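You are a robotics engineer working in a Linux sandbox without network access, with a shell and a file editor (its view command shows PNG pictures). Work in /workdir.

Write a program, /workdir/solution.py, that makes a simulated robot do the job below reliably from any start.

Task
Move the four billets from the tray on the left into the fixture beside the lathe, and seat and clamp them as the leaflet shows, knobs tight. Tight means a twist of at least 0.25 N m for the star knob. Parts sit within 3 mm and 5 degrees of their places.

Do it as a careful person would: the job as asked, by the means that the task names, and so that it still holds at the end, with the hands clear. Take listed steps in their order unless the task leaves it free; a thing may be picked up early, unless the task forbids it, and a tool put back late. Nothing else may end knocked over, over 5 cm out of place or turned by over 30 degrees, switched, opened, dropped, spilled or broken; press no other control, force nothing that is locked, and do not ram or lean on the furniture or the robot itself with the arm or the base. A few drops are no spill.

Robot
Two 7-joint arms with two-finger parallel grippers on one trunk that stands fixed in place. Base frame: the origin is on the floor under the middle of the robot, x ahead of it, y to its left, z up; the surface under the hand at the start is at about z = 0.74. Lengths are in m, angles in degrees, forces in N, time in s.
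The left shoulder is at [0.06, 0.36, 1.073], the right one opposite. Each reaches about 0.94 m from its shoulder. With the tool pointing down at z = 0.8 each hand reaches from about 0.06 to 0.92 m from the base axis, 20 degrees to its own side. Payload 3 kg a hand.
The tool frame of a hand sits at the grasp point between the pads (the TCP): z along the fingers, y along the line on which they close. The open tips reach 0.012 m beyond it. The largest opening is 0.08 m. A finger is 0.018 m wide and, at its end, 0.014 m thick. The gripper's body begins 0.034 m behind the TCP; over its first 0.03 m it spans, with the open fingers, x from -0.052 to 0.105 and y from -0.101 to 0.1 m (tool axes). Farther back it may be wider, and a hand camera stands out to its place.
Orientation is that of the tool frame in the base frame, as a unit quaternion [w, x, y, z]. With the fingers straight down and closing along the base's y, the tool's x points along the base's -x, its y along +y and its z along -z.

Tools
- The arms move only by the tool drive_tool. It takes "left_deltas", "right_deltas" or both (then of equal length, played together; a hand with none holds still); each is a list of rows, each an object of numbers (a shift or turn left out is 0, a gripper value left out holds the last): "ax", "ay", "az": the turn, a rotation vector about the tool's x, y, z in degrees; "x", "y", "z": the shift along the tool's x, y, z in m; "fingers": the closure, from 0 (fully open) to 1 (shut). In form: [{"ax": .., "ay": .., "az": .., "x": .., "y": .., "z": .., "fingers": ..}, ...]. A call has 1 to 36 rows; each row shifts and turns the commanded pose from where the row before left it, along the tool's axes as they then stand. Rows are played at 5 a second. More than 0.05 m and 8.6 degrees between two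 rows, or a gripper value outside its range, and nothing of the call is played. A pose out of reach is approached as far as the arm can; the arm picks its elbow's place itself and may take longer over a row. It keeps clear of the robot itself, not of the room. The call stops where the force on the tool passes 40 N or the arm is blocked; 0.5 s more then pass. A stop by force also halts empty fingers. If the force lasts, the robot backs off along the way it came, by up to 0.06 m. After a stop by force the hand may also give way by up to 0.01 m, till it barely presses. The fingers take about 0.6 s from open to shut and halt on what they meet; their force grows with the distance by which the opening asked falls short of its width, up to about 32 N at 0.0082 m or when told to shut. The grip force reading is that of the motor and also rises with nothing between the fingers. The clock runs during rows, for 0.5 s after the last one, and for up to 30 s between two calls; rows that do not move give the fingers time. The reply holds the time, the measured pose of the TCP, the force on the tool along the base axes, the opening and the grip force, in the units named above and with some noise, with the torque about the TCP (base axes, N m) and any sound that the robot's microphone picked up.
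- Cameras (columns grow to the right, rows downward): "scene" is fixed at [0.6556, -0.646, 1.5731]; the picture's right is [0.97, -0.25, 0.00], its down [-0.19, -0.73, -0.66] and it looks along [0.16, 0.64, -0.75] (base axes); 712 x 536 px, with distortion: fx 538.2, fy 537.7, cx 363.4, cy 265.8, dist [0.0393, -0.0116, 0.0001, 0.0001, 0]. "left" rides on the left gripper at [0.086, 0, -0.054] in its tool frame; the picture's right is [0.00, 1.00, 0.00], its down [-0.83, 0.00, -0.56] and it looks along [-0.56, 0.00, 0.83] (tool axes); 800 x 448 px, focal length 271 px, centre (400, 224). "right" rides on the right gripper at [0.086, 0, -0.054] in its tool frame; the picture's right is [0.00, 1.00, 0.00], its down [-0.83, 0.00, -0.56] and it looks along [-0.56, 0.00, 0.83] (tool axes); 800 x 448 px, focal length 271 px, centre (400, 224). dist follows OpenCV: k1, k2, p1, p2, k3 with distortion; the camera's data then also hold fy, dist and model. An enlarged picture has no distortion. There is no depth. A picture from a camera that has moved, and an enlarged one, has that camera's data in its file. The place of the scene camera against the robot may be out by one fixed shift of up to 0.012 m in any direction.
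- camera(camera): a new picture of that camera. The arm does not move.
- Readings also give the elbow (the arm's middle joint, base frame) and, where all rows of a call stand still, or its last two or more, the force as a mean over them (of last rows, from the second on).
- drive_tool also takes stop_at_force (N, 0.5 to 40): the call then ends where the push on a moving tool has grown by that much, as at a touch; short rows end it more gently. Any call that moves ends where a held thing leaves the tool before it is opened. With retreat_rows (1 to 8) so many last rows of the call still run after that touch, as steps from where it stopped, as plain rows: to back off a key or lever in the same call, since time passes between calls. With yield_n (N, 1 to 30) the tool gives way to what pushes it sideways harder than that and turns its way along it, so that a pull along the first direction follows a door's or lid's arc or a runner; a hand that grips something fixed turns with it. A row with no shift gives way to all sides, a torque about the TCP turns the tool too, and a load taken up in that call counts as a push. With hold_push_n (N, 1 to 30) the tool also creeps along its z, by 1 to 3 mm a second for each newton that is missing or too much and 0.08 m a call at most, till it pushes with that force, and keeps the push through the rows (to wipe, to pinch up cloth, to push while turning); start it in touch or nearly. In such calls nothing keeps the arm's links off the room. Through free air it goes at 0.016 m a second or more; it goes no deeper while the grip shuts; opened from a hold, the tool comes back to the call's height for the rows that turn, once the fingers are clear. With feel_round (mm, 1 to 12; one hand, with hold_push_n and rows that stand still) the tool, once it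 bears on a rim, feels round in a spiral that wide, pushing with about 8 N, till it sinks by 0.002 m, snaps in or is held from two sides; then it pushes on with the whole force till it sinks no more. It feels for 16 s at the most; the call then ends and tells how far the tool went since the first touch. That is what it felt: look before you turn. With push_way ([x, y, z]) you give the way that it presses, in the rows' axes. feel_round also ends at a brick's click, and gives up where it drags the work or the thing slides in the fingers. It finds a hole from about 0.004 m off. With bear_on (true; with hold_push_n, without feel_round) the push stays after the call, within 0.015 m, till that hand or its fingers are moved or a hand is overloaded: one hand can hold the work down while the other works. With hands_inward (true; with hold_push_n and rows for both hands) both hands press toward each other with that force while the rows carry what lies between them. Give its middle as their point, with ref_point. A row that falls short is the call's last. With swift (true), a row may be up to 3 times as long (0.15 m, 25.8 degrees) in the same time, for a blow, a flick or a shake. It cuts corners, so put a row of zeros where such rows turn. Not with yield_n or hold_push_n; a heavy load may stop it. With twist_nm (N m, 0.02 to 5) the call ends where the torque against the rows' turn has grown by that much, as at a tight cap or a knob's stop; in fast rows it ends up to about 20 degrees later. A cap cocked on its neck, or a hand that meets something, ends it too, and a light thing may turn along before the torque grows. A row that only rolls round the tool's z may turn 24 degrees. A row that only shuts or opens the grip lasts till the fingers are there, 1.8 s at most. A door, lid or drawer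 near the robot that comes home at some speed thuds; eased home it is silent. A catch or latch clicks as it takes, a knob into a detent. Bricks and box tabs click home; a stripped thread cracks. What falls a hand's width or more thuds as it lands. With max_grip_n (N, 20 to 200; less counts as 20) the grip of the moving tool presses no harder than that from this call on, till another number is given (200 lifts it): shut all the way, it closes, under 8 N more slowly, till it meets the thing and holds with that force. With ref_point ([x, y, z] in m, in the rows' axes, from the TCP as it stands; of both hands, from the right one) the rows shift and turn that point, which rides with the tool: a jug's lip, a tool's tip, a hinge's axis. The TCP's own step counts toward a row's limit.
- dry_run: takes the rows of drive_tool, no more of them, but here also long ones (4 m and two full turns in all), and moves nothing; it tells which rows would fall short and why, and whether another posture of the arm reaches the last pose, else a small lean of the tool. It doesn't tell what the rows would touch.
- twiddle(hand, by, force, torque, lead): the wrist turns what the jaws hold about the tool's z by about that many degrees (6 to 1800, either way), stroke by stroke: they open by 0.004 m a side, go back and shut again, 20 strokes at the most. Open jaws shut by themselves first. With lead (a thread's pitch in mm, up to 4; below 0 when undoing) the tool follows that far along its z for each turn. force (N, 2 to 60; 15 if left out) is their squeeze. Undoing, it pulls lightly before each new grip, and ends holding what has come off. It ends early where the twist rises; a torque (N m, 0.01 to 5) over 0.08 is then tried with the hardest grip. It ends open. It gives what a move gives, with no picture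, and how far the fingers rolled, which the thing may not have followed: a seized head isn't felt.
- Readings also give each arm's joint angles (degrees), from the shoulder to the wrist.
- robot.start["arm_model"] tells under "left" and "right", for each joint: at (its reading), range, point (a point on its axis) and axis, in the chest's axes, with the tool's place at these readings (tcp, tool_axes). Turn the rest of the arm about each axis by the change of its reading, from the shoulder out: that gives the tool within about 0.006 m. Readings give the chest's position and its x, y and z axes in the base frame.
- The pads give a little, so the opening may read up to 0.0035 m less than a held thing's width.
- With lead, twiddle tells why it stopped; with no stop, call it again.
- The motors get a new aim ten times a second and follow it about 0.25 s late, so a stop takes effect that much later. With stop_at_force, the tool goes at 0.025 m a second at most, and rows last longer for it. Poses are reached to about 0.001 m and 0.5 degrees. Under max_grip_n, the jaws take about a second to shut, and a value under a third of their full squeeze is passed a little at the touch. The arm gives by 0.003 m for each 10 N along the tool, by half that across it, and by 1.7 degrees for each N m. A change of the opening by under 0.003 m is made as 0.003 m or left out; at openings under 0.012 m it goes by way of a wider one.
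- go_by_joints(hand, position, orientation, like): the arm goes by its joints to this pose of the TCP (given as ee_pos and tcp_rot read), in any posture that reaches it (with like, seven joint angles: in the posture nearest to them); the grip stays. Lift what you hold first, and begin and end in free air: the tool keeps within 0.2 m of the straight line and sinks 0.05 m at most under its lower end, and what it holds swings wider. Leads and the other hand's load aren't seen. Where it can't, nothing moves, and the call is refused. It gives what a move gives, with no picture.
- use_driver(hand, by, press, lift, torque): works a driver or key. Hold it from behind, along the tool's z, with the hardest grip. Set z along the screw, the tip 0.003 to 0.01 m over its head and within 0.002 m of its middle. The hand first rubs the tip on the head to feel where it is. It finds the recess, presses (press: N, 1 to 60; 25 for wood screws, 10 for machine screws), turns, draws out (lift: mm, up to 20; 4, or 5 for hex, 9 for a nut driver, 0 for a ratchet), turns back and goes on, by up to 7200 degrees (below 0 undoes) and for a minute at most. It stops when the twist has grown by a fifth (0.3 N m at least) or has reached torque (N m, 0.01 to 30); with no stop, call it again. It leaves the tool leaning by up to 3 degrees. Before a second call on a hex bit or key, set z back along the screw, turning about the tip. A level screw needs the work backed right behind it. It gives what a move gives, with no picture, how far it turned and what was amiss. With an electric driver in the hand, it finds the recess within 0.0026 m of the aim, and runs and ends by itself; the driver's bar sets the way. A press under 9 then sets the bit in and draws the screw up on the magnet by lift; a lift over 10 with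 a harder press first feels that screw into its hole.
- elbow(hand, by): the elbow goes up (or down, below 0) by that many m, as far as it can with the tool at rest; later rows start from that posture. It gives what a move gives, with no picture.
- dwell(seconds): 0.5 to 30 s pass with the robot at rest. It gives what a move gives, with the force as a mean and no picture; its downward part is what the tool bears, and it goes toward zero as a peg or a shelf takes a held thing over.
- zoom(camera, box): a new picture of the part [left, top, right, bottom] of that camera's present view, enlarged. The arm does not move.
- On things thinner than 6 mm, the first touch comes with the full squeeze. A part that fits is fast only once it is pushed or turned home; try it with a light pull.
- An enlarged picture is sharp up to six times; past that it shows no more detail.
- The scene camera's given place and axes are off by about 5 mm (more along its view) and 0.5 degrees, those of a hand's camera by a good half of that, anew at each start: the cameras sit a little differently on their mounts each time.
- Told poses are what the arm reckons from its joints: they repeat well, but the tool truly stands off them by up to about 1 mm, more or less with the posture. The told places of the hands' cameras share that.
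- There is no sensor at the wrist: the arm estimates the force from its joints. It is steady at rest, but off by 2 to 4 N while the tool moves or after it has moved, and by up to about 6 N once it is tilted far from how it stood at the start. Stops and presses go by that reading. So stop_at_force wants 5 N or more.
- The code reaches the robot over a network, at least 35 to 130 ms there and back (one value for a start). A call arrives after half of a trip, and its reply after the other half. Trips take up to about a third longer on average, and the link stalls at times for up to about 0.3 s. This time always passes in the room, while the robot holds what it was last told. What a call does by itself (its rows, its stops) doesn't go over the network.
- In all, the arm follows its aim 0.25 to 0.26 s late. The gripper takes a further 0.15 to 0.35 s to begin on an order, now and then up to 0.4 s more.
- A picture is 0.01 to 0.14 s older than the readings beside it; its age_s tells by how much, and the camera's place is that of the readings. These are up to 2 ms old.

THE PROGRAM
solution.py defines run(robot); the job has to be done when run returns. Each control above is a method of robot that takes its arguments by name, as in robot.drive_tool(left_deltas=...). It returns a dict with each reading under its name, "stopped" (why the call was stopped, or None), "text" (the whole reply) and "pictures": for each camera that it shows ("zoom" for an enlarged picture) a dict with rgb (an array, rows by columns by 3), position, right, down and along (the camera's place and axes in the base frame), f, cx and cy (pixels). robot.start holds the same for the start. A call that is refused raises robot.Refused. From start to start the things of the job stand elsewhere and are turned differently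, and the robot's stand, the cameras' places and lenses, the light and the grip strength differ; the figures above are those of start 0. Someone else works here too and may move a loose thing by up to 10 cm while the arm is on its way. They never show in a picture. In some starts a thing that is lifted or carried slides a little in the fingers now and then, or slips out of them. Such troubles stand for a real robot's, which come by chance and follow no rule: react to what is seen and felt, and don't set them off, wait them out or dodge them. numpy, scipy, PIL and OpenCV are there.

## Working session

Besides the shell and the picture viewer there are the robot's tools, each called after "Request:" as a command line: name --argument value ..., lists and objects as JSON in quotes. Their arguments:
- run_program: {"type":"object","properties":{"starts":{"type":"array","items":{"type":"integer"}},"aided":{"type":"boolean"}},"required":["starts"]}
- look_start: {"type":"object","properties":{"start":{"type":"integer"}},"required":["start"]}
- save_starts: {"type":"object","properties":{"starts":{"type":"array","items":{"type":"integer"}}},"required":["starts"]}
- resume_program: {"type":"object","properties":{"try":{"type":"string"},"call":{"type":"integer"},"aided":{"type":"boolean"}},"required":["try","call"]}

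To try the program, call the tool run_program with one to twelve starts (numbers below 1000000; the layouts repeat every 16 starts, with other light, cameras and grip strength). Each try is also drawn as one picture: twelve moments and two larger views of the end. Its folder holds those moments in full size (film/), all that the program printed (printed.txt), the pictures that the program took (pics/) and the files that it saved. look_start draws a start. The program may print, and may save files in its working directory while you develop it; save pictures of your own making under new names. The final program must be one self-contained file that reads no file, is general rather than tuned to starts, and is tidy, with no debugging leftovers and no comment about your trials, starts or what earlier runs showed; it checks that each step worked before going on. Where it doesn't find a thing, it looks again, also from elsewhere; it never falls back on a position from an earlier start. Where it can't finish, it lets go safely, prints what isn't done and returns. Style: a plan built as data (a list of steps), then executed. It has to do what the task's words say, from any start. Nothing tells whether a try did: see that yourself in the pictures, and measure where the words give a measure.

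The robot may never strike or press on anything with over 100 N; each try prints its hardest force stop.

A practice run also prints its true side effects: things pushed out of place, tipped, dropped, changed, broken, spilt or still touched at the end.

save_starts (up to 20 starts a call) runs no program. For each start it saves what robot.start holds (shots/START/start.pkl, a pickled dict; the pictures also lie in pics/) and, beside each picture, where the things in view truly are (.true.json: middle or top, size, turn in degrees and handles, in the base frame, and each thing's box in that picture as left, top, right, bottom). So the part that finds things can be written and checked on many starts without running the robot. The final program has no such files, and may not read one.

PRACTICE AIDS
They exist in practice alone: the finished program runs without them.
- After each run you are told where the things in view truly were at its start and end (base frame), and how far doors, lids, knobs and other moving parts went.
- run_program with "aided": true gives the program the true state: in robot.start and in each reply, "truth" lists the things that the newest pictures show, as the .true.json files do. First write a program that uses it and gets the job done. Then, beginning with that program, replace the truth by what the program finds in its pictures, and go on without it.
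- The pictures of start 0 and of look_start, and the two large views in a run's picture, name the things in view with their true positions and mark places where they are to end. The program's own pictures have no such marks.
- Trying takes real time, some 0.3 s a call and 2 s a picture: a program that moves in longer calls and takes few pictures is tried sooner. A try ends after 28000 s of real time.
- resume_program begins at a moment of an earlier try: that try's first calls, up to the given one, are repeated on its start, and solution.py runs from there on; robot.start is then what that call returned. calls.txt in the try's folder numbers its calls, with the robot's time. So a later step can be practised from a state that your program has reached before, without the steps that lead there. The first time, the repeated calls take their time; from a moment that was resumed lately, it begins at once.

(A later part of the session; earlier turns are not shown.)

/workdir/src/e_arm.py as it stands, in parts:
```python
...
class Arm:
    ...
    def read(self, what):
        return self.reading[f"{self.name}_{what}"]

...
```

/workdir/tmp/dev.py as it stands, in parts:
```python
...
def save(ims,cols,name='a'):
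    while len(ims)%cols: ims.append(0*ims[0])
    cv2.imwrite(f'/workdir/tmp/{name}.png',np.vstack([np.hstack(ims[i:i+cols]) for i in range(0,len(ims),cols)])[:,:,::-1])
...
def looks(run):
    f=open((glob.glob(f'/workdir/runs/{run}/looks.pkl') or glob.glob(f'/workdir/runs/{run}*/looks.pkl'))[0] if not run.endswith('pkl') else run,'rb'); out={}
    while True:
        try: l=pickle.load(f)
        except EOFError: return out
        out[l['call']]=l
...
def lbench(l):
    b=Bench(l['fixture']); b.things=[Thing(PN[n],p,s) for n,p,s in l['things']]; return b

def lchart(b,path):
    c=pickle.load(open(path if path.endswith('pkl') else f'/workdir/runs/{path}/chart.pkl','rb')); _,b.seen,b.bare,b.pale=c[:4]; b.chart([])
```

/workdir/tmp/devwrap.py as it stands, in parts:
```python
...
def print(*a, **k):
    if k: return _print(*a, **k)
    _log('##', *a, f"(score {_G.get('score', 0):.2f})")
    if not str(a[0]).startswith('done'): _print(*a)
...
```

```bash
cd /workdir && cat src/g_moves.py
```

```text
# ---------------------------------------------------------------- choosing how to move a part

SPARE_TO_TAKE, SPARE_TO_LET_GO = 0.014, 0.008  # opening of the jaws beyond a part's width
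SET_DOWN_GAP = 0.002
GOOD_ENOUGH = 0.12, 0.015, 0.004  # the merit that ends the search for a way with no stopover, with one and with two
DETOUR = 0.35  # what a stopover leaves of the merit


@dataclass
class Move:
    merit: float
    arm: Arm
    thing: Thing
    width: float  # between the jaws
    held: np.ndarray  # the part's pose in the hand
    start: np.ndarray  # the part's pose where it is taken,
    target: np.ndarray  # where it is let go,
    rest: np.ndarray  # and where it comes to rest
    final: bool


def stances(part, pose, holds):
    """The hand's poses on a part: for each hold, one for each of the part's turns."""
    if 3 < lean(pose) < 177 and not part.period or 45 < lean(pose) < 135 and part is KNOB:
        pose = pose @ frame(heading=bearing(pose[2, :3]))
    return pose @ part.turns @ holds[:, None]


def stand_off(hand, thing, by):
    """Where the open hand waits before it goes to a pose on a thing: above it, or behind it if the thing is tall."""
    tall = thing.skin[:, 2].max() > hand[2, 3] + 0.045
    return moved(hand, by * (hand[:3, 2] if tall else UP))


def ample(gap):
    """From 0 to 1: how easily a hand gets by with this much room."""
    return np.clip((gap - 0.0005) / 0.008, 0, 1)


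def promise(bench, arm, hand, poses):
    """The merit that hand poses would have on a bare bench."""
    return arm.comfort(poses) * ample((poses[..., 2, :3] @ hand.skin.T).min(-1) + poses[..., 2, 3] - bench.level)


def best_stance(bench, arm, hand, poses, points, to_beat=0.0):
    """The merit and the pose of the best of these hand poses for reach and for room."""
    bounds, best = promise(bench, arm, hand, poses), (0.0, None)
    for index in np.argsort(-bounds):
        if bounds[index] <= max(best[0], to_beat):
            break
        pose = poses[index]
        merit = min(bounds[index], arm.comfort(pose) * ample(bench.arm_gap(arm, hand, pose, points)))
        if merit > best[0]:
            best = max(best, (merit * np.clip(bench.gap(hand, pose, bench.clutter) / 0.004, 0.1, 1), pose), key=first)
    return best


def best_move(bench, arms, thing, ends, final, to_beat):
    """The best move of a thing, given a target and a rest for each arm; None if none has enough merit."""
    part, best = thing.part, None
    without = bench.obstacles(thing)
    everything = np.vstack([without, thing.skin])
    for grip, (arm, (target, rest)) in itertools.product(part.grips[:1] if final else part.grips, zip(arms, ends)):
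        picks, puts = stances(part, thing.pose, grip.holds), stances(part, target, grip.holds)
        taking, leaving = Hand(grip.width + SPARE_TO_TAKE), Hand(grip.width + SPARE_TO_LET_GO)
        bounds = promise(bench, arm, taking, picks).max(1) * promise(bench, arm, leaving, puts).max(1)
        for index in np.argsort(-bounds):
            if bounds[index] <= to_beat:
                break
            take, pick = best_stance(bench, arm, taking, picks[index], everything, to_beat)
            if take > to_beat:
                leave, put = best_stance(bench, arm, leaving, puts[index], without, to_beat / take)
                if take * leave > to_beat:
                    held, to_beat = inverse(grip.holds[index]), take * leave
                    best = Move(to_beat, arm, thing, grip.width, held, pick @ held, put @ held, rest, final)
    return best


def stopovers(bench, arms, thing, postures):
    """Targets on the bench from which a thing may be taken anew, each with the pose in which it comes to rest."""
    return [(raised(bench.resting(thing.part, spot, held), SET_DOWN_GAP), bench.resting(thing.part, spot, free))
            for spot in bench.free_spots(arms, thing) for held, free in postures]


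def next_move(bench, arms, things, seats, stops=2, to_beat=0.0):
    """The move that brings one of these things to a seat, or else the first move of a way there; None if there is none."""
    ends = [(raised(seat, things[0].part.drop), seat) for seat in seats]
    best = max((best_move(bench, arms, thing, ends, True, to_beat) for thing in things), key=merit_of)
    for later_stops, thing in itertools.product(range(stops), things):
        if best and (best.merit > GOOD_ENOUGH[later_stops] or later_stops and lean(best.start) < 30):
            break
        for end in stopovers(bench, arms, thing, thing.part.stopovers[later_stops]):
            bar = max(merit_of(best), to_beat) / DETOUR
            if move := best_move(bench, arms, thing, [end] * len(arms), False, bar / DETOUR ** later_stops):
                laid_out, thing.pose = thing.pose, move.rest
                move.merit *= DETOUR * merit_of(next_move(bench, arms, [thing], seats, later_stops, bar / move.merit))
                thing.pose = laid_out
                best = max(best, move, key=merit_of)
                if best is move and move.merit > GOOD_ENOUGH[later_stops + 1]:
                    break
    return best


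def merit_of(move):
    return move.merit if move else 0.0
```

```bash
cd /workdir && cat src/h_job.py
```

```text
# ---------------------------------------------------------------- doing the job

TABLE_HEIGHT = 0.74
FIXTURE_VIEWS = [(0.24, 65, -5), (0.28, 0, 15), (0.26, 0, -20), (0.24, -60, -10), (0.24, -115, 0)]  # away, swing, tilt
SURVEY_VIEWS = [(0.36, 0, -15), (0.30, -50, -15), (0.32, 45, -10), (0.26, -10, 5), (0.30, -100, -20)]
CLOSE_VIEW = (0.17, 0, 5)
ATTEMPTS = 10
ABOVE_STUDS = 0.095  # over the plate; from there no stud hides a held part from the camera
HOLD_SPREAD = [0.0025, 0.0018, 0.002, 0.5, 3, 3]


class Job:
    def __init__(self, robot):
        self.robot = robot
        self.arms = [Arm(robot, "right"), Arm(robot, "left")]
        self.bench = None
        self.views = itertools.cycle(SURVEY_VIEWS)
        self.focus = None  # where the part in work was last known to be

    # ---- getting about

    def go(self, arm, goal):
        for other in self.arms:
            if other is not arm and distance(other.pose, other.rest) > 0.01:
                self.go_alone(other, other.rest)
        self.go_alone(arm, goal)

    def go_alone(self, arm, goal):
        up, *across, down = self.bench.route(arm, goal) if self.bench else [arm.pose, goal, goal]
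        arm.travel((up, 0.08), *[(corner, 0.16 if arm.load else 0.22) for corner in across], (down, 0.08))

    def view(self, arm, target, view):
        self.go(arm, arm.viewpoint(target, *view))
        return arm.look()

    def nearest_arm(self, spot):
        return min(self.arms, key=lambda arm: np.linalg.norm(arm.shoulder - spot))

    # ---- finding things

    def find_fixture(self):
        height = TABLE_HEIGHT + PLATE[2]
        at_start = (arm.picture(self.robot.start["pictures"][arm.name]) for arm in self.arms)
        elsewhere = (self.view(arm, np.array([0.75, aside * arm.side, height]), view)
                     for view in SURVEY_VIEWS[:3] for arm in self.arms for aside in (0.1, 0.35))
        for picture in itertools.chain(at_start, elsewhere):
            fixture = find_fixture(picture, height)
            if fixture is not None:
                return fixture
        raise Trouble("the fixture is nowhere to be seen")

    def calibrate(self, arm, rough):
        """Finds the fixture exactly, together with the place and the colour cast of the arm's camera."""
        for extra in (0.0, 0.04):
            pictures = [self.view(arm, rough[:3, 3], (away + extra, swing, tilt)) for away, swing, tilt in FIXTURE_VIEWS]
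            fixture = reconcile(pictures, rough)
            if all((likeness([picture], FIXTURE, fixture, []) or 0) > LIKELY for picture in pictures):
                around = apply(fixture, ring(0.17, 72) - PLATE[2] * UP)
                wood = np.vstack([picture.colours(around)[picture.shows(around, [(FIXTURE.solids, fixture)])]
                                  for picture in pictures])
                arm.fixture, arm.mount, arm.balance = fixture, pictures[0].mount, arm.balance * WOOD / np.median(wood, 0)
                for picture in pictures:
                    picture.balance = arm.balance
                return pictures
        raise Trouble(f"the {arm.name} camera's pictures of the fixture do not agree")

    def side_of(self, arm):
        return self.bench.fixture[:3, 3] + (0, 0.27 * arm.side, -0.01)

    def prepare(self):
        rough = self.find_fixture()
        close, wide = [], []
        for arm in self.arms:
            arm.set_fingers(OPENING)
            close += self.calibrate(arm, rough)
            self.bench = Bench(arm.fixture)
            wide += [self.view(arm, self.side_of(arm), view) for view in SURVEY_VIEWS[:2]]
        self.bench.take_stock(wide)
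        self.bench.chart(close + wide)
        self.look_round([])

    def look_round(self, spots):
        """Takes stock anew at these spots, and then elsewhere for as long as any part is missing."""
        bench = self.bench
        elsewhere = [self.side_of(arm) for arm in self.arms] + [bench.fixture[:3, 3]]
        for count, spot in enumerate(spots + elsewhere):
            if count >= len(spots) and not any(bench.missing(part) for part in PARTS):
                return
            pictures = [self.view(self.nearest_arm(spot), spot, next(self.views)) for _ in range(2)]
            bench.forget(pictures, near=spots[count:])
            for thing in bench.strays(pictures):
                bench.things.append(thing)
                self.sees(self.close_in(thing.pose), thing, pictures)
            bench.chart(pictures)

    def close_in(self, pose):
        arm = self.nearest_arm(pose[:3, 3])
        self.go(arm, arm.viewpoint(pose[:3, 3], *CLOSE_VIEW))
        return arm

    def sees(self, arm, thing, earlier=()):
        """Measures a thing that should lie near where it is thought to be; forgets it if it does not.
        One that only earlier pictures from afar vouch for has to show plainly."""
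        picture, screens, part = arm.look(), self.bench.screens(thing), thing.part
        _, thing.pose = measure([picture, *earlier], part, thing.pose, screens)
        self.bench.things.remove(thing)
        score = likeness([picture], part.shape, thing.pose, screens) or 0.0
        if score > LIKELY and self.bench.coloured([picture], part, thing.pose) if earlier else score > 0.9 * LIKELY:
            self.bench.things.append(thing)
        return thing in self.bench.things

    def check_on(self, arm, thing):
        if not self.sees(arm, thing):
            raise Trouble(f"the {thing.part.name} is not where it should be")

    def check_hold(self, arm):
        """Measures how the part sits in the jaws; gives the shift by which the same picture corrects the fixture."""
        move, hand, picture = arm.load, arm.measured(), arm.look()
        part, screens = move.thing.part, self.bench.screens(move.thing)
        poses = [hand @ frame(tilt=tilt) @ move.held @ spin for tilt in steps(30, 3) for spin in spins(part)]
        slides = np.arange(-0.004, 0.012, 0.0005)[:, None] * -hand[2, :3]
        score, pose = locate([picture], part.shape, poses, slides, screens, HOLD_SPREAD, hand[:3, :3])
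        if score < 0.8 * LIKELY:
            raise Trouble(f"the {part.name} does not sit in the jaws as it should")
        move.held = inverse(hand) @ unspun(part, pose, hand @ move.held)
        fixture = fit([picture], FIXTURE, arm.fixture, screens[1:] + [(part.shape.solids, pose)], [0.002] * 3 + [0] * 3)
        return (fixture - arm.fixture)[:3, 3]

    def is_at(self, arm, thing, step):
        self.check_on(arm, thing)
        seat = step.seat(arm.fixture)
        askew = wrapped(angles(thing.pose)[0] - angles(seat)[0], 180) if thing.part is STRAP else 0
        return distance(thing.pose, seat) < 0.0028 and lean(thing.pose) < 4 and abs(askew) < 4

    # ---- moving parts

    def reach_for(self, arm, grasp, thing):
        """Brings the open hand to a part, and remembers the place of anything that it meets instead."""
        arm.settle(stand_off(grasp, thing, 0.025))
        if arm.feel(grasp, 10) > 0.003:
            tips = grid([0], (arm.read("grip_width") / 2 + 0.007) * np.array([-1, 1]), [-0.012])
            self.bench.bumps.append(apply(arm.measured(), tips))
            raise Trouble(f"the hand met something on its way to the {thing.part.name}")
        arm.travel((grasp, 0.03))

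    def take(self, move):
        """Tells whether the thing was still there to be taken as planned."""
        arm, thing, part = move.arm, move.thing, move.thing.part
        thing.pose, self.focus = move.start, move.start[:3, 3]
        arm.set_fingers(move.width + SPARE_TO_TAKE)
        self.go(arm, stand_off(move.start @ inverse(move.held), thing, 0.05))
        self.check_on(arm, thing)
        found = unspun(part, thing.pose, move.start)
        if distance(found, move.start) > 0.004 or np.linalg.norm(turn_of(inverse(found) @ move.start)) > 6:
            return False
        self.reach_for(arm, found @ inverse(move.held), thing)
        if abs(arm.set_fingers(0) - move.width) > 0.004:
            raise Trouble(f"the jaws did not close on the {part.name}")
        arm.load = move
        self.bench.bumps.clear()
        return True

    def lower(self, move):
        """Brings the held part over its target, lines it up and lowers it."""
        arm, part = move.arm, move.thing.part
        travel = part.travel - part.drop if move.final else 0.004
        for _ in range(3):
            put = move.target @ inverse(move.held)
            self.go(arm, raised(put, max(travel + 0.008, arm.fixture[2, 3] + ABOVE_STUDS - put[2, 3])))
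            self.focus = move.target[:3, 3]
            shift = self.check_hold(arm)
            put = moved(move.target, shift * move.final) @ inverse(move.held)
            hand = Hand(move.width + SPARE_TO_LET_GO)
            if not arm.comfort(put) or self.bench.arm_gap(arm, hand, put, self.bench.obstacles(move.thing)) < -0.002:
                raise Trouble(f"the {part.name} has slid too far in the jaws")
            arm.travel((raised(put, travel + 0.003), 0.08))
            arm.settle(arm.pose)
            there = arm.ease_down(put)
            if abs(arm.read("grip_width") - move.width) > 0.004:
                raise Trouble(f"the {part.name} has slipped out")
            if there:
                return
            arm.travel((raised(arm.pose, put[2, 3] + travel + 0.008 - arm.pose[2, 3]), 0.03))
        raise Trouble(f"the {part.name} does not go in")

    def let_go(self, arm, pose):
        thing = arm.load.thing
        arm.set_fingers(arm.load.width + SPARE_TO_LET_GO)
        thing.pose, arm.load = pose, None
        arm.travel((stand_off(arm.pose, thing, 0.05), 0.06))

    def seat(self, step):
        """Makes one move toward seating a part; tells whether it is seated."""
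        part, seat = step.part, step.seat(self.bench.fixture)
        loose = [thing for thing in self.bench.things if thing.part is part and not thing.seated]
        if not loose:
            raise Trouble(f"no {part.name} is to be seen")
        thing = min(loose, key=lambda thing: distance(thing.pose, seat))
        if distance(thing.pose, seat) < 0.004:
            thing.seated = self.is_at(self.close_in(seat), thing, step)
            if thing.seated:
                return True
        seats = [step.seat(arm.fixture) for arm in self.arms]
        move = next_move(self.bench, self.arms, [thing] if distance(thing.pose, seat) < 0.07 else loose, seats)
        if not move:
            self.bench.bumps.clear()
            self.bench.things.remove(thing)
            raise Trouble(f"no hand can bring a {part.name} to its place")
        if not self.take(move):
            return False
        self.lower(move)
        self.let_go(move.arm, move.rest)
        move.thing.seated = move.final and self.is_at(move.arm, move.thing, step)
        return move.thing.seated

    def tighten(self, step):
        """Runs a knob down its stud, stroke by stroke, and pulls it up; tells whether it ends tight on its strap."""
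        thing = min(self.bench.things, key=lambda thing: distance(thing.pose, step.seat(self.bench.fixture)))
        arm, grip = self.nearest_arm(thing.pose[:3, 3]), KNOB.grips[0]
        self.focus = middle = step.seat(arm.fixture)[:3, 3] - grip.depth * UP
        begin, third, end = (frame(middle - share * STROKE_LEAD * UP, bearing(middle - arm.shoulder) + (0.5 - share) * STROKE,
                                   STROKE_TILT) for share in (0, 0.4, 1))
        arm.set_fingers(grip.width + SPARE_TO_TAKE)
        self.go(arm, raised(begin, 0.04))
        self.reach_for(arm, begin, thing)
        idle, resisted, twist = [], False, 0.0
        while twist < SURE_TWIST and len(idle) < STROKES:
            arm.settle(begin)
            idle.append(arm.read("moment")[2])
            if abs(arm.set_fingers(0) - grip.width) > 0.004:
                raise Trouble("the jaws did not close on the star knob")
            twist = arm.pull_up(third, np.mean(idle)) if resisted else 0.0
            resisted = not resisted and arm.follow(arm.line(begin, end, 0.01), twist_nm=SURE_TWIST)
            arm.set_fingers(grip.width + SPARE_TO_TAKE)
        arm.travel((raised(arm.pose, 0.05), 0.06))
        thing.pose = step.seat(arm.fixture)
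        return self.is_at(arm, thing, step) and twist >= SURE_TWIST

    # ---- when things go wrong

    def free_hands(self):
        """Sets down what a hand still holds, and lifts the hands clear."""
        for arm in self.arms:
            if arm.load and abs(arm.set_fingers(0) - arm.load.width) < 0.004:
                self.set_down(arm)
            elif arm.load:
                self.bench.things.remove(arm.load.thing)
                self.focus, arm.load = arm.pose[:3, 3], None
            if distance(arm.pose, arm.rest) > 0.01:
                arm.set_fingers(arm.read("grip_width") + SPARE_TO_LET_GO)
                self.go_alone(arm, arm.rest)

    def set_down(self, arm):
        """Puts the held part on a free spot, upright if it can be, or else back where it came from."""
        move = arm.load
        thing, hold = move.thing, inverse(move.held)
        hand, points = Hand(move.width + SPARE_TO_LET_GO), self.bench.obstacles(thing)
        best, put, rest = 0.0, move.start @ hold, move.start
        for postures, worth in zip(thing.part.stopovers, (1.0, 0.01)):
            for target, settled in stopovers(self.bench, self.arms, thing, postures):
                merit, pose = best_stance(self.bench, arm, hand, stances(thing.part, target, hold[None])[0], points)
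                if merit * worth > best:
                    best, put, rest = merit * worth, pose, settled
        self.focus = put[:3, 3]
        self.go(arm, raised(put, 0.015))
        arm.feel(raised(put, -0.003), 7)
        self.let_go(arm, rest)

    def carry_out(self, step):
        troubled = False
        for _ in range(ATTEMPTS):
            try:
                if troubled:
                    self.free_hands()
                    self.look_round([self.focus * [1, 1, 0] + self.bench.fixture[2, 3] * UP])
                    troubled = False
                if getattr(self, step.action)(step):
                    return
            except Trouble as trouble:
                print(f"{step}: {trouble}")
                troubled = True
        raise Trouble(f"could not {step}")


def run(robot):
    job, to_do = Job(robot), list(PLAN)
    try:
        job.prepare()
        while to_do:
            job.carry_out(to_do[0])
            print(f"done: {to_do.pop(0)}")
    except (Trouble, robot.Refused) as trouble:
        print(f"Stopping: {trouble}")
        print("Not done: " + "; ".join(map(str, to_do)))
    for _ in range(3):
        try:
            job.free_hands()
            return
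        except (Trouble, robot.Refused) as trouble:
            print(f"The hands are not clear yet: {trouble}")
```

```bash
cd /workdir; for f in tmp/dev.py tmp/t19.py tmp/t17.py tmp/x4.py tmp/mkres.py tmp/devwrap.py tmp/drop.py tmp/mkdrop.sh; do echo "=== $f"; cat $f; done
```

```text
=== tmp/dev.py
import pickle,time,sys,glob
exec(''.join(open(f).read() for f in sorted(glob.glob('/workdir/src/?_*.py'))))
np.set_printoptions(suppress=True,linewidth=200,precision=2)
def pic(l,mount=np.eye(4),bal=np.full(3,1/255)): return Picture(l['pic'],mount,bal,(Hand(l['width']).in_view,l['pose']))
def draw(p,items,zoom=1,crop=None):
    im=(255*(p.rgb/255.)**0.6).astype(np.uint8)
    im=cv2.resize(im,None,fx=zoom,fy=zoom,interpolation=cv2.INTER_CUBIC)
    for shape,pose,screens in items:
        pts,_=p.edges(shape,pose,screens)
        for u,v in (p.project(apply(pose,pts))+.5)*zoom-.5: cv2.circle(im,(int(round(u)),int(round(v))),1 if zoom>1 else 0,(0,255,0),-1)
    if crop:
        c=(p.project(apply(items[0][1],[0,0,-.012]))*zoom).astype(int); w,h=crop
        im=cv2.getRectSubPix(im,(w,h),(float(c[0]),float(c[1])))
    return im
def save(ims,cols,name='a'):
    while len(ims)%cols: ims.append(0*ims[0])
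    cv2.imwrite(f'/workdir/tmp/{name}.png',np.vstack([np.hstack(ims[i:i+cols]) for i in range(0,len(ims),cols)])[:,:,::-1])
PN={p.name:p for p in PARTS}
def tpose(t): return frame((*t['centre'][:2],t['foot_top_z'][1]),t['yaw']+(-15 if 'knob' in t['name'] else 90))
class Fake:
    def __init__(s,st): s.start=st

def looks(run):
    f=open((glob.glob(f'/workdir/runs/{run}/looks.pkl') or glob.glob(f'/workdir/runs/{run}*/looks.pkl'))[0] if not run.endswith('pkl') else run,'rb'); out={}
    while True:
        try: l=pickle.load(f)
        except EOFError: return out
        out[l['call']]=l
def lpic(l):
    shot=dict(l['meta'],rgb=cv2.imdecode(l['png'],1))
    return Picture(shot,l['mount'],l['balance'],(Hand(l['width']).in_view,l['pose']))
def lbench(l):
    b=Bench(l['fixture']); b.things=[Thing(PN[n],p,s) for n,p,s in l['things']]; return b

def lchart(b,path):
    c=pickle.load(open(path if path.endswith('pkl') else f'/workdir/runs/{path}/chart.pkl','rb')); _,b.seen,b.bare,b.pale=c[:4]; b.chart([])
=== tmp/t19.py
# t19.py RUN:call:partkey -> details of the stray search
exec(open('/workdir/tmp/dev.py').read())
np.set_printoptions(precision=0)
run,c,key=sys.argv[1].split(':'); c=int(c); L=looks(run); cs=sorted(L)
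ls=[L[k] for k in cs[cs.index(c)-1:cs.index(c)+1]]; ps=[lpic(l) for l in ls]; b=lbench(ls[-1])
lchart(b,run)
part=next(p for p in PARTS if key in p.name)
b.things=[t for t in b.things if t.seated or t.part is not part]
print([(t['centre'],t['tilt'],t['yaw']) for t in ls[-1]['truth'] if key in t['name']])
m=measure
def measure(pictures,part,pose,screens):
    t=time.time(); s,p=m(pictures,part,pose,screens)
    print(f"{likeness(pictures,part.shape,pose,screens):.2f}",pose[:3,3]*1000,angles(pose),'->',f'{s:.2f}',p[:3,3]*1000,angles(p),b.vacant(part,p,.004),b.coloured(pictures,part,p),f'{time.time()-t:.1f}s'); return s,p
t=time.time()
for th in b.strays(ps): print('yield',th.pose[:3,3]*1000)
print(time.time()-t)
=== tmp/t17.py
# replays thorough stock-taking: t17.py RUN[:call] ...
exec(open('/workdir/tmp/dev.py').read())
import re
np.set_printoptions(precision=0)
for a in sys.argv[1:]:
    run,*only=a.split(':'); L=looks(run); cs=sorted(L); tr=open(f'/workdir/runs/{run}/trace.txt').read()
    for c in map(int,re.findall(r'\[(\d+) [^\]]*\] stock True',tr)):
        if only and str(c) not in only: continue
        ls=[L[k] for k in cs[cs.index(c)-1:cs.index(c)+1]]; ps=[lpic(l) for l in ls]; b=lbench(ls[-1])
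        lchart(b,run)
        truth={tuple(t['centre']):t for l in L.values() if abs(l['call']-c)<9 and l['call']>=ls[0]['call'] for t in l['truth'] if t['name'] in PN}
        def match(t): return min([(np.linalg.norm(x['centre']-apply(t.pose,t.part.shape.middle)),x['tilt']) for x in truth.values() if x['name']==t.part.name],default=(9,0))
        b.things=[t for t in b.things if t.seated or match(t)[0]<.012]; old=list(b.things)
        t0=time.time(); b.forget(ps,[]); [b.things.append(t) for t in b.strays(ps)]
        out=[f"{'OK ' if match(t)[0]<.012 else 'FALSE'} {t.part.name} {likeness(ps,t.part.shape,t.pose,b.screens(t)):.2f} {t.pose[:3,3]*1000} lean {lean(t.pose):.0f}/{match(t)[1]} e{match(t)[0]*1000:.0f}" for t in b.things if t not in old]
        for p in PARTS:
            if b.missing(p): out.append(f"MISSING {p.name} "+str([(x['centre'],x['tilt'],[int(q.shows(np.array([x['centre']]),[])[0]) for q in ps]) for x in truth.values() if x['name']==p.name and not any(np.linalg.norm(x['centre']-apply(t.pose,p.shape.middle))<.012 for t in b.things)]))
        print(run,c,f'{time.time()-t0:.0f}s',*out,flush=True)
=== tmp/x4.py
# repeatedly throws the loose strap into some posture and recovers it
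def experiment(job):
    b=job.bench; R,L=job.arms; rng=np.random.default_rng(SEED)
    b.things=[t for t in b.things if t.part is not STRAP or t.seated]
    job.look_round([np.array([0.812,-0.278,0.77])])
    step=PLAN[9]
    for k in range(ROUNDS):
        job.carry_out(step)
        th=next(t for t in b.things if t.part is STRAP and distance(t.pose,step.seat(b.fixture))<.01); th.seated=False
        g=step.seat(R.fixture)@frame((0,0,-.005),0,8)
        R.set_fingers(.038); job.go(R,raised(g,.05)); R.travel((g,.04)); R.set_fingers(0)
        at=frame((rng.uniform(.70,.80),rng.uniform(-.30,-.22),rng.uniform(.81,.84)),rng.uniform(-40,60),rng.uniform(0,20),rng.uniform(-25,25))
        R.travel((raised(g,.07),.06),(raised(at,.9-at[2,3]),.15),(at,.1)); R.set_fingers(.06)
        _log('THROWN',_p(at)); b.things.remove(th); job.focus=at[:3,3]
        R.travel((raised(at,.08),.1))
        job.look_round([at[:3,3]*[1,1,0]+.77*UP])
    raise SystemExit
=== tmp/mkres.py
# mkres.py RUN CALL [expfile] -> solution.py that resumes with the job's state as of the last picture before CALL
import sys,pickle,base64,subprocess,zlib,glob
run,call=sys.argv[1],int(sys.argv[2])
f=open(f'/workdir/runs/{run}/looks.pkl','rb'); last={}; things=None; ln=None
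while True:
    try: l=pickle.load(f)
    except EOFError: break
    if l['call']<=call: last[l['hand']]=l; ln=l
lay=int(run.split('start')[1].split('_')[0])%16
mf=glob.glob(f'/workdir/runs/{run}/model.pkl')
st=pickle.load(open(mf[0] if mf else f'/workdir/shots/{lay}/start.pkl','rb'))

state=dict(model=st['arm_model'],arms={h:(l['mount'],l['balance'],l['fixture']) for h,l in last.items()},things=ln['things'],chart=pickle.load(open(f'/workdir/runs/{run}/chart.pkl','rb')))
subprocess.run(['/workdir/build.sh','dev'])
s=open('/workdir/solution.py').read()
s+=f'''
import base64 as _b, zlib as _z
_ST=_pk.loads(_z.decompress(_b.b64decode({base64.b64encode(zlib.compress(pickle.dumps(state)))!r})))
PN={{p.name:p for p in PARTS}}
def _restore(job):
    for a in job.arms: a.mount,a.balance,a.fixture=_ST['arms'][a.name]
    b=job.bench=Bench(job.arms[1].fixture)
    b.things=[Thing(PN[n],p,s) for n,p,s in _ST['things']]
    _,b.seen,b.bare,b.pale=_ST['chart'][:4]; b.chart([])
def experiment(job): pass
def _prep(job):
    _restore(job); experiment(job)
Job.prepare=_prep
_run2=run
def run(robot):
    robot.start.setdefault('arm_model',_ST['model'])
    _run2(robot)
class Enough(BaseException): pass
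'''
if len(sys.argv)>3: s+=open(sys.argv[3]).read()
open('/workdir/solution.py','w').write(s)
=== tmp/devwrap.py


# ======================================================== DEV ONLY
import pickle as _pk, time as _tm, traceback as _tb
np.set_printoptions(suppress=True, linewidth=200, precision=1)
_T = open('trace.txt', 'w'); _S = open('looks.pkl', 'wb'); _G = dict(job=None, truth=[], t=0, calls=0, n=0, t0=_tm.time())
def _log(*a): print(f"[{_G['calls']} {_G['t']:.0f}s {_tm.time()-_G['t0']:.0f}r]", *a, file=_T, flush=True)
def _p(pose): return f"{pose[:3,3]*1000} {angles(pose)}"
class _R:
    def __init__(s, r): s.r = r; s.start = r.start; s.Refused = r.Refused
    def __getattr__(s, k):
        def f(**kw):
            _G['calls'] += 1
            out = getattr(s.r, k)(**kw)
            _G['t'] = out.get('time', _G['t']); _G['truth'] = out.get('truth', _G['truth'])
            if out.get('stopped'): _log('   stop', k, out['stopped'][:150])
            if 'sound' in out or 'heard' in out.get('text', '') or 'thud' in out.get('text', ''): _log('   SOUND', out.get('sound') or out['text'][-200:])
            return out
        return f
def _truth(part, pose):
    c = apply(pose, (part.shape.skin.min(0) + part.shape.skin.max(0)) / 2)
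    ts = [t for t in _G['truth'] if t['name'] == part.name]
    if not ts: return ''
    t = min(ts, key=lambda t: np.linalg.norm(t['centre'] - c))
    return f"err {(c - t['centre'])*1000} ttilt {t['tilt']}"
def _wrap(cls, name, after=None, before=None):
    old = getattr(cls, name)
    def new(self, *a, **k):
        if before: before(self, *a, **k)
        r = old(self, *a, **k)
        if after: after(r, self, *a, **k)
        return r
    setattr(cls, name, new)
def _keep(r, arm, shot):
    b = _G['job'].bench; _G['n'] += 1
    meta = {k: v for k, v in shot.items() if k != 'rgb'}
    _pk.dump(dict(n=_G['n'], call=_G['calls'], hand=arm.name, meta=meta, png=cv2.imencode('.png', shot['rgb'])[1], mount=arm.mount, balance=arm.balance,
                  pose=arm.measured(), width=arm.read('grip_width'), fixture=arm.fixture, truth=_G['truth'],
                  load=arm.load and (arm.load.thing.part.name, arm.load.held),
                  things=b and [(t.part.name, t.pose, t.seated) for t in b.things]), _S); _S.flush()
_wrap(Arm, 'picture', _keep)
_wrap(Job, '__init__', lambda r, j, robot: _G.update(job=j))
_wrap(Job, 'calibrate', lambda r, j, arm, rough: _log('cal', arm.name, _p(arm.fixture), 'mount', arm.mount[:3, 3] * 1000, [round(likeness([p], FIXTURE, arm.fixture, []), 2) for p in r]))
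def _stock(r, b, pictures, thorough=False):
    _log('stock', thorough, 'missing', [(p.name, b.missing(p)) for p in PARTS if b.missing(p)])
    for t in b.things:
        if not t.seated and (not thorough or id(t) not in _G.setdefault('known', {})): _G.setdefault('known', {})[id(t)] = t; _log('     ', t.part.name, _p(t.pose), f'lean {lean(t.pose):.0f}', _truth(t.part, t.pose))
_wrap(Bench, 'take_stock', _stock)
def _chart(r, b, pictures): _pk.dump((b.cells, b.seen, b.bare, b.pale, b.clutter, b.boards, b.top), open('chart.pkl', 'wb'))
_wrap(Bench, 'chart', _chart)
_wrap(Bench, 'forget', lambda r, b, pictures, near: _log('stock True', 'missing', [(p.name, b.missing(p)) for p in PARTS if b.missing(p)]))
def _move(j, m):
    pick, put = m.start @ inverse(m.held), m.target @ inverse(m.held)
    _log('MOVE', m.arm.name, m.thing.part.name, 'final' if m.final else 'relay', round(m.merit, 2), f'w{m.width*1000:.0f} lean {lean(m.start):.0f}>{lean(m.target):.0f}', 'pick', _p(pick), f'sl {m.arm.slack(pick)*1000:.0f}', 'put', _p(put), f'sl {m.arm.slack(put)*1000:.0f}')
_wrap(Job, 'take', lambda r, j, m: _log('  took', r, m.arm.read('grip_width'), m.arm.read('grasp_force')), _move)
_measure = measure
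def measure(*a, **k):
    r = _measure(*a, **k); _G['score'] = r[0]; return r
_locate = locate
def locate(*a, **k):
    r = _locate(*a, **k); _G['score'] = r[0]; return r
_wrap(Job, 'sees', lambda r, j, arm, t, e=(): _log('  seen' if e else '  on', r, t.part.name, f"{_G['score']:.2f}", _p(t.pose), f'lean {lean(t.pose):.0f}', _truth(t.part, t.pose)),
      lambda j, arm, t, e=(): e and _log('  stray', f"{likeness(e, t.part.shape, t.pose, j.bench.screens(t)):.2f}", _p(t.pose)))
_wrap(Job, 'check_hold', lambda r, j, arm: _log('  hold', f"{_G['score']:.2f}", 'loc', r * 1000, 'shift', (arm.load.held - _G['held'])[:3, 3] * 1000, 'turn', Rotation.from_matrix((arm.load.held @ inverse(_G['held']))[:3, :3]).as_rotvec(degrees=True), _truth(arm.load.thing.part, arm.measured() @ arm.load.held)),
      lambda j, arm: _G.update(held=arm.load.held))
_wrap(Arm, 'feel', lambda r, arm, goal, force: _log('  feel', force, 'left', (arm.measured()[:3, 3] - goal[:3, 3]) * 1000, 'F', np.array(arm.read('contact_force'))))
_wrap(Arm, 'pull_up', lambda r, arm, g, idle: _log('  pull_up', round(r, 2), 'idle', round(idle, 2), 'left', round(angles(arm.pose)[0] - angles(g)[0]), 'F', np.array(arm.read('contact_force')), arm.read('grasp_force')))
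_wrap(Arm, 'start_afresh', None, lambda arm: hasattr(arm, 'pose') and _log('   afresh', (arm.measured() - arm.pose)[:3, 3] * 1000, turn_of(inverse(arm.pose) @ arm.measured())))
_wrap(Job, 'is_at', lambda r, j, arm, t, step: _log('  is_at', r, _p(inverse(step.seat(arm.fixture)) @ t.pose)))
def _ease0(arm, goal): _G['c0'] = _G['calls']; _G['n0'] = len(arm.line(arm.pose, goal, 0.0025))
_wrap(Arm, 'ease_down', lambda r, arm, goal: _log('  ease', r, 'probes', _G['calls'] - _G['c0'] - _G['n0'], 'left', (arm.measured()[:3, 3] - goal[:3, 3]) * 1000, 'cmd', (arm.pose[:3, 3] - goal[:3, 3]) * 1000), _ease0)
_print = print
def print(*a, **k):
    if k: return _print(*a, **k)
    _log('##', *a, f"(score {_G.get('score', 0):.2f})")
    if not str(a[0]).startswith('done'): _print(*a)
_run = run
def run(robot):
    _pk.dump(dict(arm_model=robot.start['arm_model']), open('model.pkl', 'wb'))
    try: _run(_R(robot))
    except SystemExit: pass
    except Exception: _log(_tb.format_exc()); _print(_tb.format_exc()[-900:])
    _print(f"calls {_G['calls']} pics {_G['n']} sim {_G['t']:.0f}s real {_tm.time() - _G['t0']:.0f}s cpu {_tm.process_time():.0f}s mem {__import__('resource').getrusage(0).ru_maxrss // 1024}")
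=== tmp/drop.py

# ---- DEV: injected drops
_D = dict(rng=np.random.default_rng(int(1e4 * abs(sum(_ for _ in [0.0])))), due=False, n=0, p=DROP_P)
def _arm_drop(j, m):
    if _D['n'] == 0 and not _D.get('seeded'):
        _D['rng'] = np.random.default_rng(int(j.bench.fixture[0, 3] * 1e7) % 100000); _D['seeded'] = True
    _D['due'] = lean(m.start) < 5 and _D['n'] < DROP_MAX and id(m.thing) not in _D and _D['rng'].random() < _D['p'][m.thing.part.name.split()[-1]]
_wrap(Job, 'lower', None, _arm_drop)
_follow = Arm.follow
def _dropping(arm, poses, **o):
    if not (_D['due'] and arm.load and len(poses) > 8): return _follow(arm, poses, **o)
    _D['due'] = False; _D['n'] += 1
    k = int(_D['rng'].integers(1, min(len(poses) - 3, 30)))
    rows = [arm.row_to(p) for p in poses[:k + 3]]; rows[k]['fingers'] = float(1 - (arm.load.width + 0.012) / 0.08) if arm.load.width < 0.06 else 0.0
    arm.drive(rows); arm.start_afresh()
    _log('DROP', arm.load.thing.part.name, _p(poses[k + 1] @ arm.load.held))
    return 'dropped it on purpose'
Arm.follow = _dropping
PLAN[:] = [s for s in PLAN if s.action == 'seat']
=== tmp/mkdrop.sh
#!/bin/bash
cd /workdir; ./build.sh dev; echo "DROP_P=dict(bush=$1,billet=$2,clamp=$3,knob=$4); DROP_MAX=${5:-6}" >> solution.py; cat tmp/drop.py >> solution.py
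```

```bash
cd /workdir && cat > /tmp/e1.py <<'EOF'
exec(open('/workdir/tmp/ed.py').read())
EOF
cat tmp/ed.py; cat tmp/t20.py; cat tmp/t13.py; cat tmp/t14.py; cat tmp/t10.py; cat tmp/smoke.py
```

```text
def sub(f,a,b):
    f='/workdir/src/'+f; s=open(f).read(); assert s.count(a)==1,(f,a,s.count(a)); open(f,'w').write(s.replace(a,b))
def between(f,a,b,new):
    f='/workdir/src/'+f; s=open(f).read(); i=s.index(a); j=s.index(b,i) if b else len(s); open(f,'w').write(s[:i]+new+s[j:])
# shine values for straps in logged pictures
exec(open('/workdir/tmp/dev.py').read())
def shine(pose, picture,screens):
        feet, bar = (apply(pose, np.vstack([at + ring(0.002, 6) for at in FEET * share]) - depth * UP)
                     for share, depth in ((1, 0.017), (0.5, 0.014)))
        facing = max(unit(pose[:3, 3] - picture.eye) @ pose[:3, 2] - 0.2, 0)
        gain = np.log(picture.colours(feet).mean(1) + 0.02) - np.log(picture.colours(bar).mean(1) + 0.02)
        ok=picture.shows(feet, screens) * picture.shows(bar, screens)
        return f'{facing:.2f}:{gain[ok].mean():.2f}' if facing and ok.any() else '-'
L=looks('036_start12'); cs=sorted(L)
for c in (6,71,154,195):
    ls=[L[k] for k in cs[cs.index(c)-2:cs.index(c)+2]]; ps=[lpic(l) for l in ls]; b=lbench(ls[-1]); th=next(t for t in b.things if t.part is STRAP and not t.seated)
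    s,pose=measure(ps,STRAP,th.pose,b.screens(th))
    print(c,[round(likeness([p],STRAP.shape,pose,b.screens(th)),2) for p in ps],'right',[shine(pose,p,b.screens(th)) for p in ps],'flipped',[shine(pose@frame((0,0,-.014),roll=180),p,b.screens(th)) for p in ps])
for run in sorted(glob.glob('/workdir/runs/033*')):
    out=[]
    for c,l in list(looks(run.split('/')[-1]).items())[14:]:
        b=lbench(l); p=lpic(l)
        for th in b.things:
            if th.part is STRAP and not l['load'] and distance(th.pose,l['pose'])<.3:
                o=shine(th.pose@frame((0,0,-.014),roll=180),p,b.screens(th))
                if o!='-': out.append(float(o.split(':')[1]))
    print(run[-8:],len(out),np.percentile(out,[0,50,90,100]))
# hold checks offline
exec(open('/workdir/tmp/dev.py').read())
np.set_printoptions(precision=1)
rows=[]
for run in sorted(glob.glob('/workdir/runs/027*')):
    for c,l in looks(run.split('/')[-1]).items():
        if not l['load']: continue
        p=lpic(l); b=lbench(l); part=PN[l['load'][0]]; held=l['load'][1]; hand=l['pose']
        ts=[t for t in l['truth'] if t['name']==part.name]
        mid=(part.shape.skin.min(0)+part.shape.skin.max(0))/2
        t=min(ts,key=lambda t:np.linalg.norm(t['centre']-apply(hand@held,mid)))
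        screens=[(FIXTURE.solids,b.fixture)]+[(x.part.shape.solids,x.pose) for x in b.things if x.seated]
        poses=[hand@frame(tilt=tilt)@held@spin for tilt in steps(30,3) for spin in spins(part)]
        slides=np.arange(-0.004,0.012,0.0005)[:,None]*-hand[2,:3]
        s,pose=locate([p],part.shape,poses,slides,screens,HOLD_SPREAD,hand[:3,:3])
        e=(apply(pose,mid)-t['centre'])*1000; e0=(apply(hand@held,mid)-t['centre'])*1000
        d=turn_of(inverse(hand)@unspun(part,pose,hand@held)@inverse(held))
        rows.append((part.name,e,e0,lean(pose)-t['tilt']))
        if abs(d).max()>1.5 or np.abs(e).max()>2 or abs(lean(pose)-t['tilt'])>2: print(run[-7:],c,part.name,f'{s:.2f} err',e,'prior',e0,'turn',d,f'lean {lean(pose):.1f} true',t['tilt'], 'handtilt', round(angles(hand)[1]))
for n in PN:
    r=[x for x in rows if x[0]==n]; E=np.array([x[1] for x in r]); E0=np.array([x[2] for x in r])
    print(n,len(r),'rms',np.sqrt((E**2).mean(0)),'prior rms',np.sqrt((E0**2).mean(0)))
# check_on / is_at offline
exec(open('/workdir/tmp/dev.py').read())
import re
np.set_printoptions(precision=1)
M=[];S=[];t0=time.time()
for run in sorted(glob.glob('/workdir/runs/027*')):
    L=looks(run.split('/')[-1]); tr=open(run+'/trace.txt').read()
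    isat={int(c) for c in re.findall(r'\[(\d+) [^\]]*\]\s+is_at',tr)}
    for c,x in re.findall(r'\[(\d+) [^\]]*\]\s+on \S+ \[([^\]]*)\]',tr):
        c=int(c); l=L[c]; p=lpic(l); b=lbench(l); at=np.array(x.split(),float)/1000
        th=min(b.things,key=lambda t:np.linalg.norm(t.pose[:3,3]-at)); part=th.part; sc=b.screens(th); pose=th.pose
        t=min([t for t in l['truth'] if t['name']==part.name],key=lambda t:np.linalg.norm(t['centre']-at))
        plain = locate([p], part.shape, pose @ spins(part), grid(*[steps(0.008, 0.001)] * 2), sc, looseness(part, level=lean(pose) < 0.5))
        free = locate([p], part.shape, tipped(part, pose), grid(*[steps(0.008, 0.002)] * 2, np.arange(-3, 13, 3) / 1000), sc, looseness(part, level=False))
        err=lambda q:f"{(apply(q,part.shape.middle)-t['centre'])*1000} {lean(q):.0f}"
        M.append(free[0]-plain[0]); note=''
        if c in isat:
            tight=lambda q:locate([p],part.shape,q@spins(part),np.zeros((1,3)),sc,[.002]*3+[2,2,2 if part is STRAP else 8])[0]
            best=max(plain[0],free[0])
            a=[tight(q)-best for q in (pose,raised(pose,-.004),pose@frame(tilt=6),pose@frame(roll=6),moved(pose,(.004,0,0)))]
            S.append((part.name,a))
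            if a[0]<-.04: note=f'seat {a[0]:.2f}'
        if M[-1]>.04 or note or np.abs(apply(plain[1],part.shape.middle)-t['centre']).max()>.0027: print(run[-7:],c,part.name,c in isat,f'plain {plain[0]:.2f}',err(plain[1]),f'free {free[0]:.2f}',err(free[1]),'true',t['tilt'],note)
print(len(M),np.percentile(M,[5,50,90,99])*100,time.time()-t0)
for n in PN:
    a=np.array([x[1] for x in S if x[0]==n])*100; print(n,'seat min',a[:,0].min().round(),'wrong median',np.median(a[:,1:],0),'max',a[:,1:].max(0))
# kinematic dry test of the whole plan with truth poses, charts from the start pictures
exec(open('/workdir/tmp/dev.py').read())
import json,os
def truth_of(s):
    T={}
    for f in glob.glob(f'/workdir/shots/{s}/pics/*.true.json'):
        d=json.load(open(f))
        for t in (d if isinstance(d,list) else d.get('things',d.get('truth'))):
            if t['name'] in PN: T[(t['name'],tuple(np.round(t['centre'],3)))]=t
    return list(T.values())
def setup(s):
    st=pickle.load(open(f'/workdir/shots/{s}/start.pkl','rb'))
    job=Job(Fake(st)); fx=frame((.78,-.05,.77))
    job.bench=b=Bench(fx)
    b.things=[Thing(PN[t['name']],tpose(t)) for t in truth_of(s)]
    if os.path.exists(f'/workdir/tmp/chart{s+32}.pkl'):
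        _,b.seen,b.bare,b.pale,b.clutter,b.boards=pickle.load(open(f'/workdir/tmp/chart{s+32}.pkl','rb'))
    else:
        ps=[a.picture(st['pictures'][a.name]) for a in job.arms]
        for p in ps:
            around = apply(fx, ring(0.17, 72) - PLATE[2] * UP)
            p.balance=p.balance*WOOD/np.median(p.colours(around)[p.shows(around,[(FIXTURE.solids,fx)])],0)
        b.chart(ps)
    for a in job.arms:
        a.fixture=fx; a.reading=dict(st); a.pose=a.rest
        a.measured=(lambda a=a:a.pose)
        def follow(poses,a=a,**o):
            job.rows+=len(poses)
            if poses: a.pose=poses[-1]
            m=min([a.slack(p) for p in poses],default=1)
            if m<0: print('   !! slack',m)
            if 'twist_nm' in o: return 'twist'
        a.follow=follow
        def sf(o,a=a):
            a.reading[a.name+'_grip_width']=o or (a.load.width if a.load else job.w); a.reading[a.name+'_grasp_force']=0 if o else 25
            return o or (a.load.width if a.load else job.w)
        a.set_fingers=sf
        a.pull_up=lambda g,i:1
        a.reading[a.name+'_moment']=[0,0,0]
    job.rows=0
    job.check_on=lambda *a,**k:None; job.check_hold=lambda a:np.zeros(3)
    return job
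if __name__=='__main__':
  for s in [int(a) for a in sys.argv[1:]] or range(16):
    job=setup(s); t=time.time(); out=[]
    take=job.take
    def tk(m):
        job.w=m.width; pick=m.start@inverse(m.held); put=m.target@inverse(m.held)
        out.append(f"{m.arm.name[0]}{'' if m.final else '*'}{m.merit:.2f}/{angles(pick)[1]:.0f}")
        return take(m)
    job.take=tk
    print(s,len(job.bench.things),end=' ')
    for step in PLAN:
        job.cur=step.part
        try:
            for k in range(3):
                if getattr(job,step.action)(step): break
            else: out.append('LOOP')
        except Trouble as e: out.append(f'<{step}: {e}>'); break
    print(' '.join(out),'rows',job.rows,round(time.time()-t),'s',flush=True)
# runs solution.py against a stub robot until the first picture is asked for
import pickle,os,numpy as np
os.makedirs('/tmp/smoke',exist_ok=True); os.chdir('/tmp/smoke')
class Done(BaseException): pass
class Stub:
    class Refused(Exception): pass
    def __init__(s): s.start=pickle.load(open('/workdir/shots/3/start.pkl','rb')); s.n=0
    def drive_tool(s,**k):
        s.n+=1
        if s.n>1: raise Done
        return dict(s.start,stopped=None)
g={'__name__':'sol'}; exec(open('/workdir/solution.py').read(),g)
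try: g['run'](Stub())
except Done: print('smoke ok')
```

```bash
cd /workdir && cat > tmp/v9.py <<'EOF'
# v9.py RUN -> chart picture
exec(open('/workdir/tmp/dev.py').read())
run=sys.argv[1]; L=looks(run); l=L[max(L)]; b=lbench(l); lchart(b,run)
im=np.zeros(b.seen.shape+(3,),np.uint8)
im[b.seen]=(60,60,60); im[b.bare]=(160,130,80); im[b.pale&~b.bare]=(200,200,255)
im2=im.copy(); im2[b.top>0,1]=255
ims=[cv2.resize(i[::-1,::-1],None,fx=4,fy=4,interpolation=cv2.INTER_NEAREST) for i in (im,im2)]
save(ims,1)
print(b.cells[0,0],b.cells[-1,-1]); ys=b.cells[...,1][b.top>0]; xs=b.cells[...,0][b.top>0]; print(xs.min(),xs.max(),ys.min(),ys.max())
EOF
python tmp/v9.py 036_start12
```

```text
[ 0.48 -0.65  0.74] [1.08 0.55 0.74]
0.5646849292094869 1.0686849292094869 -0.6201436680560901 0.5378563319439099
```

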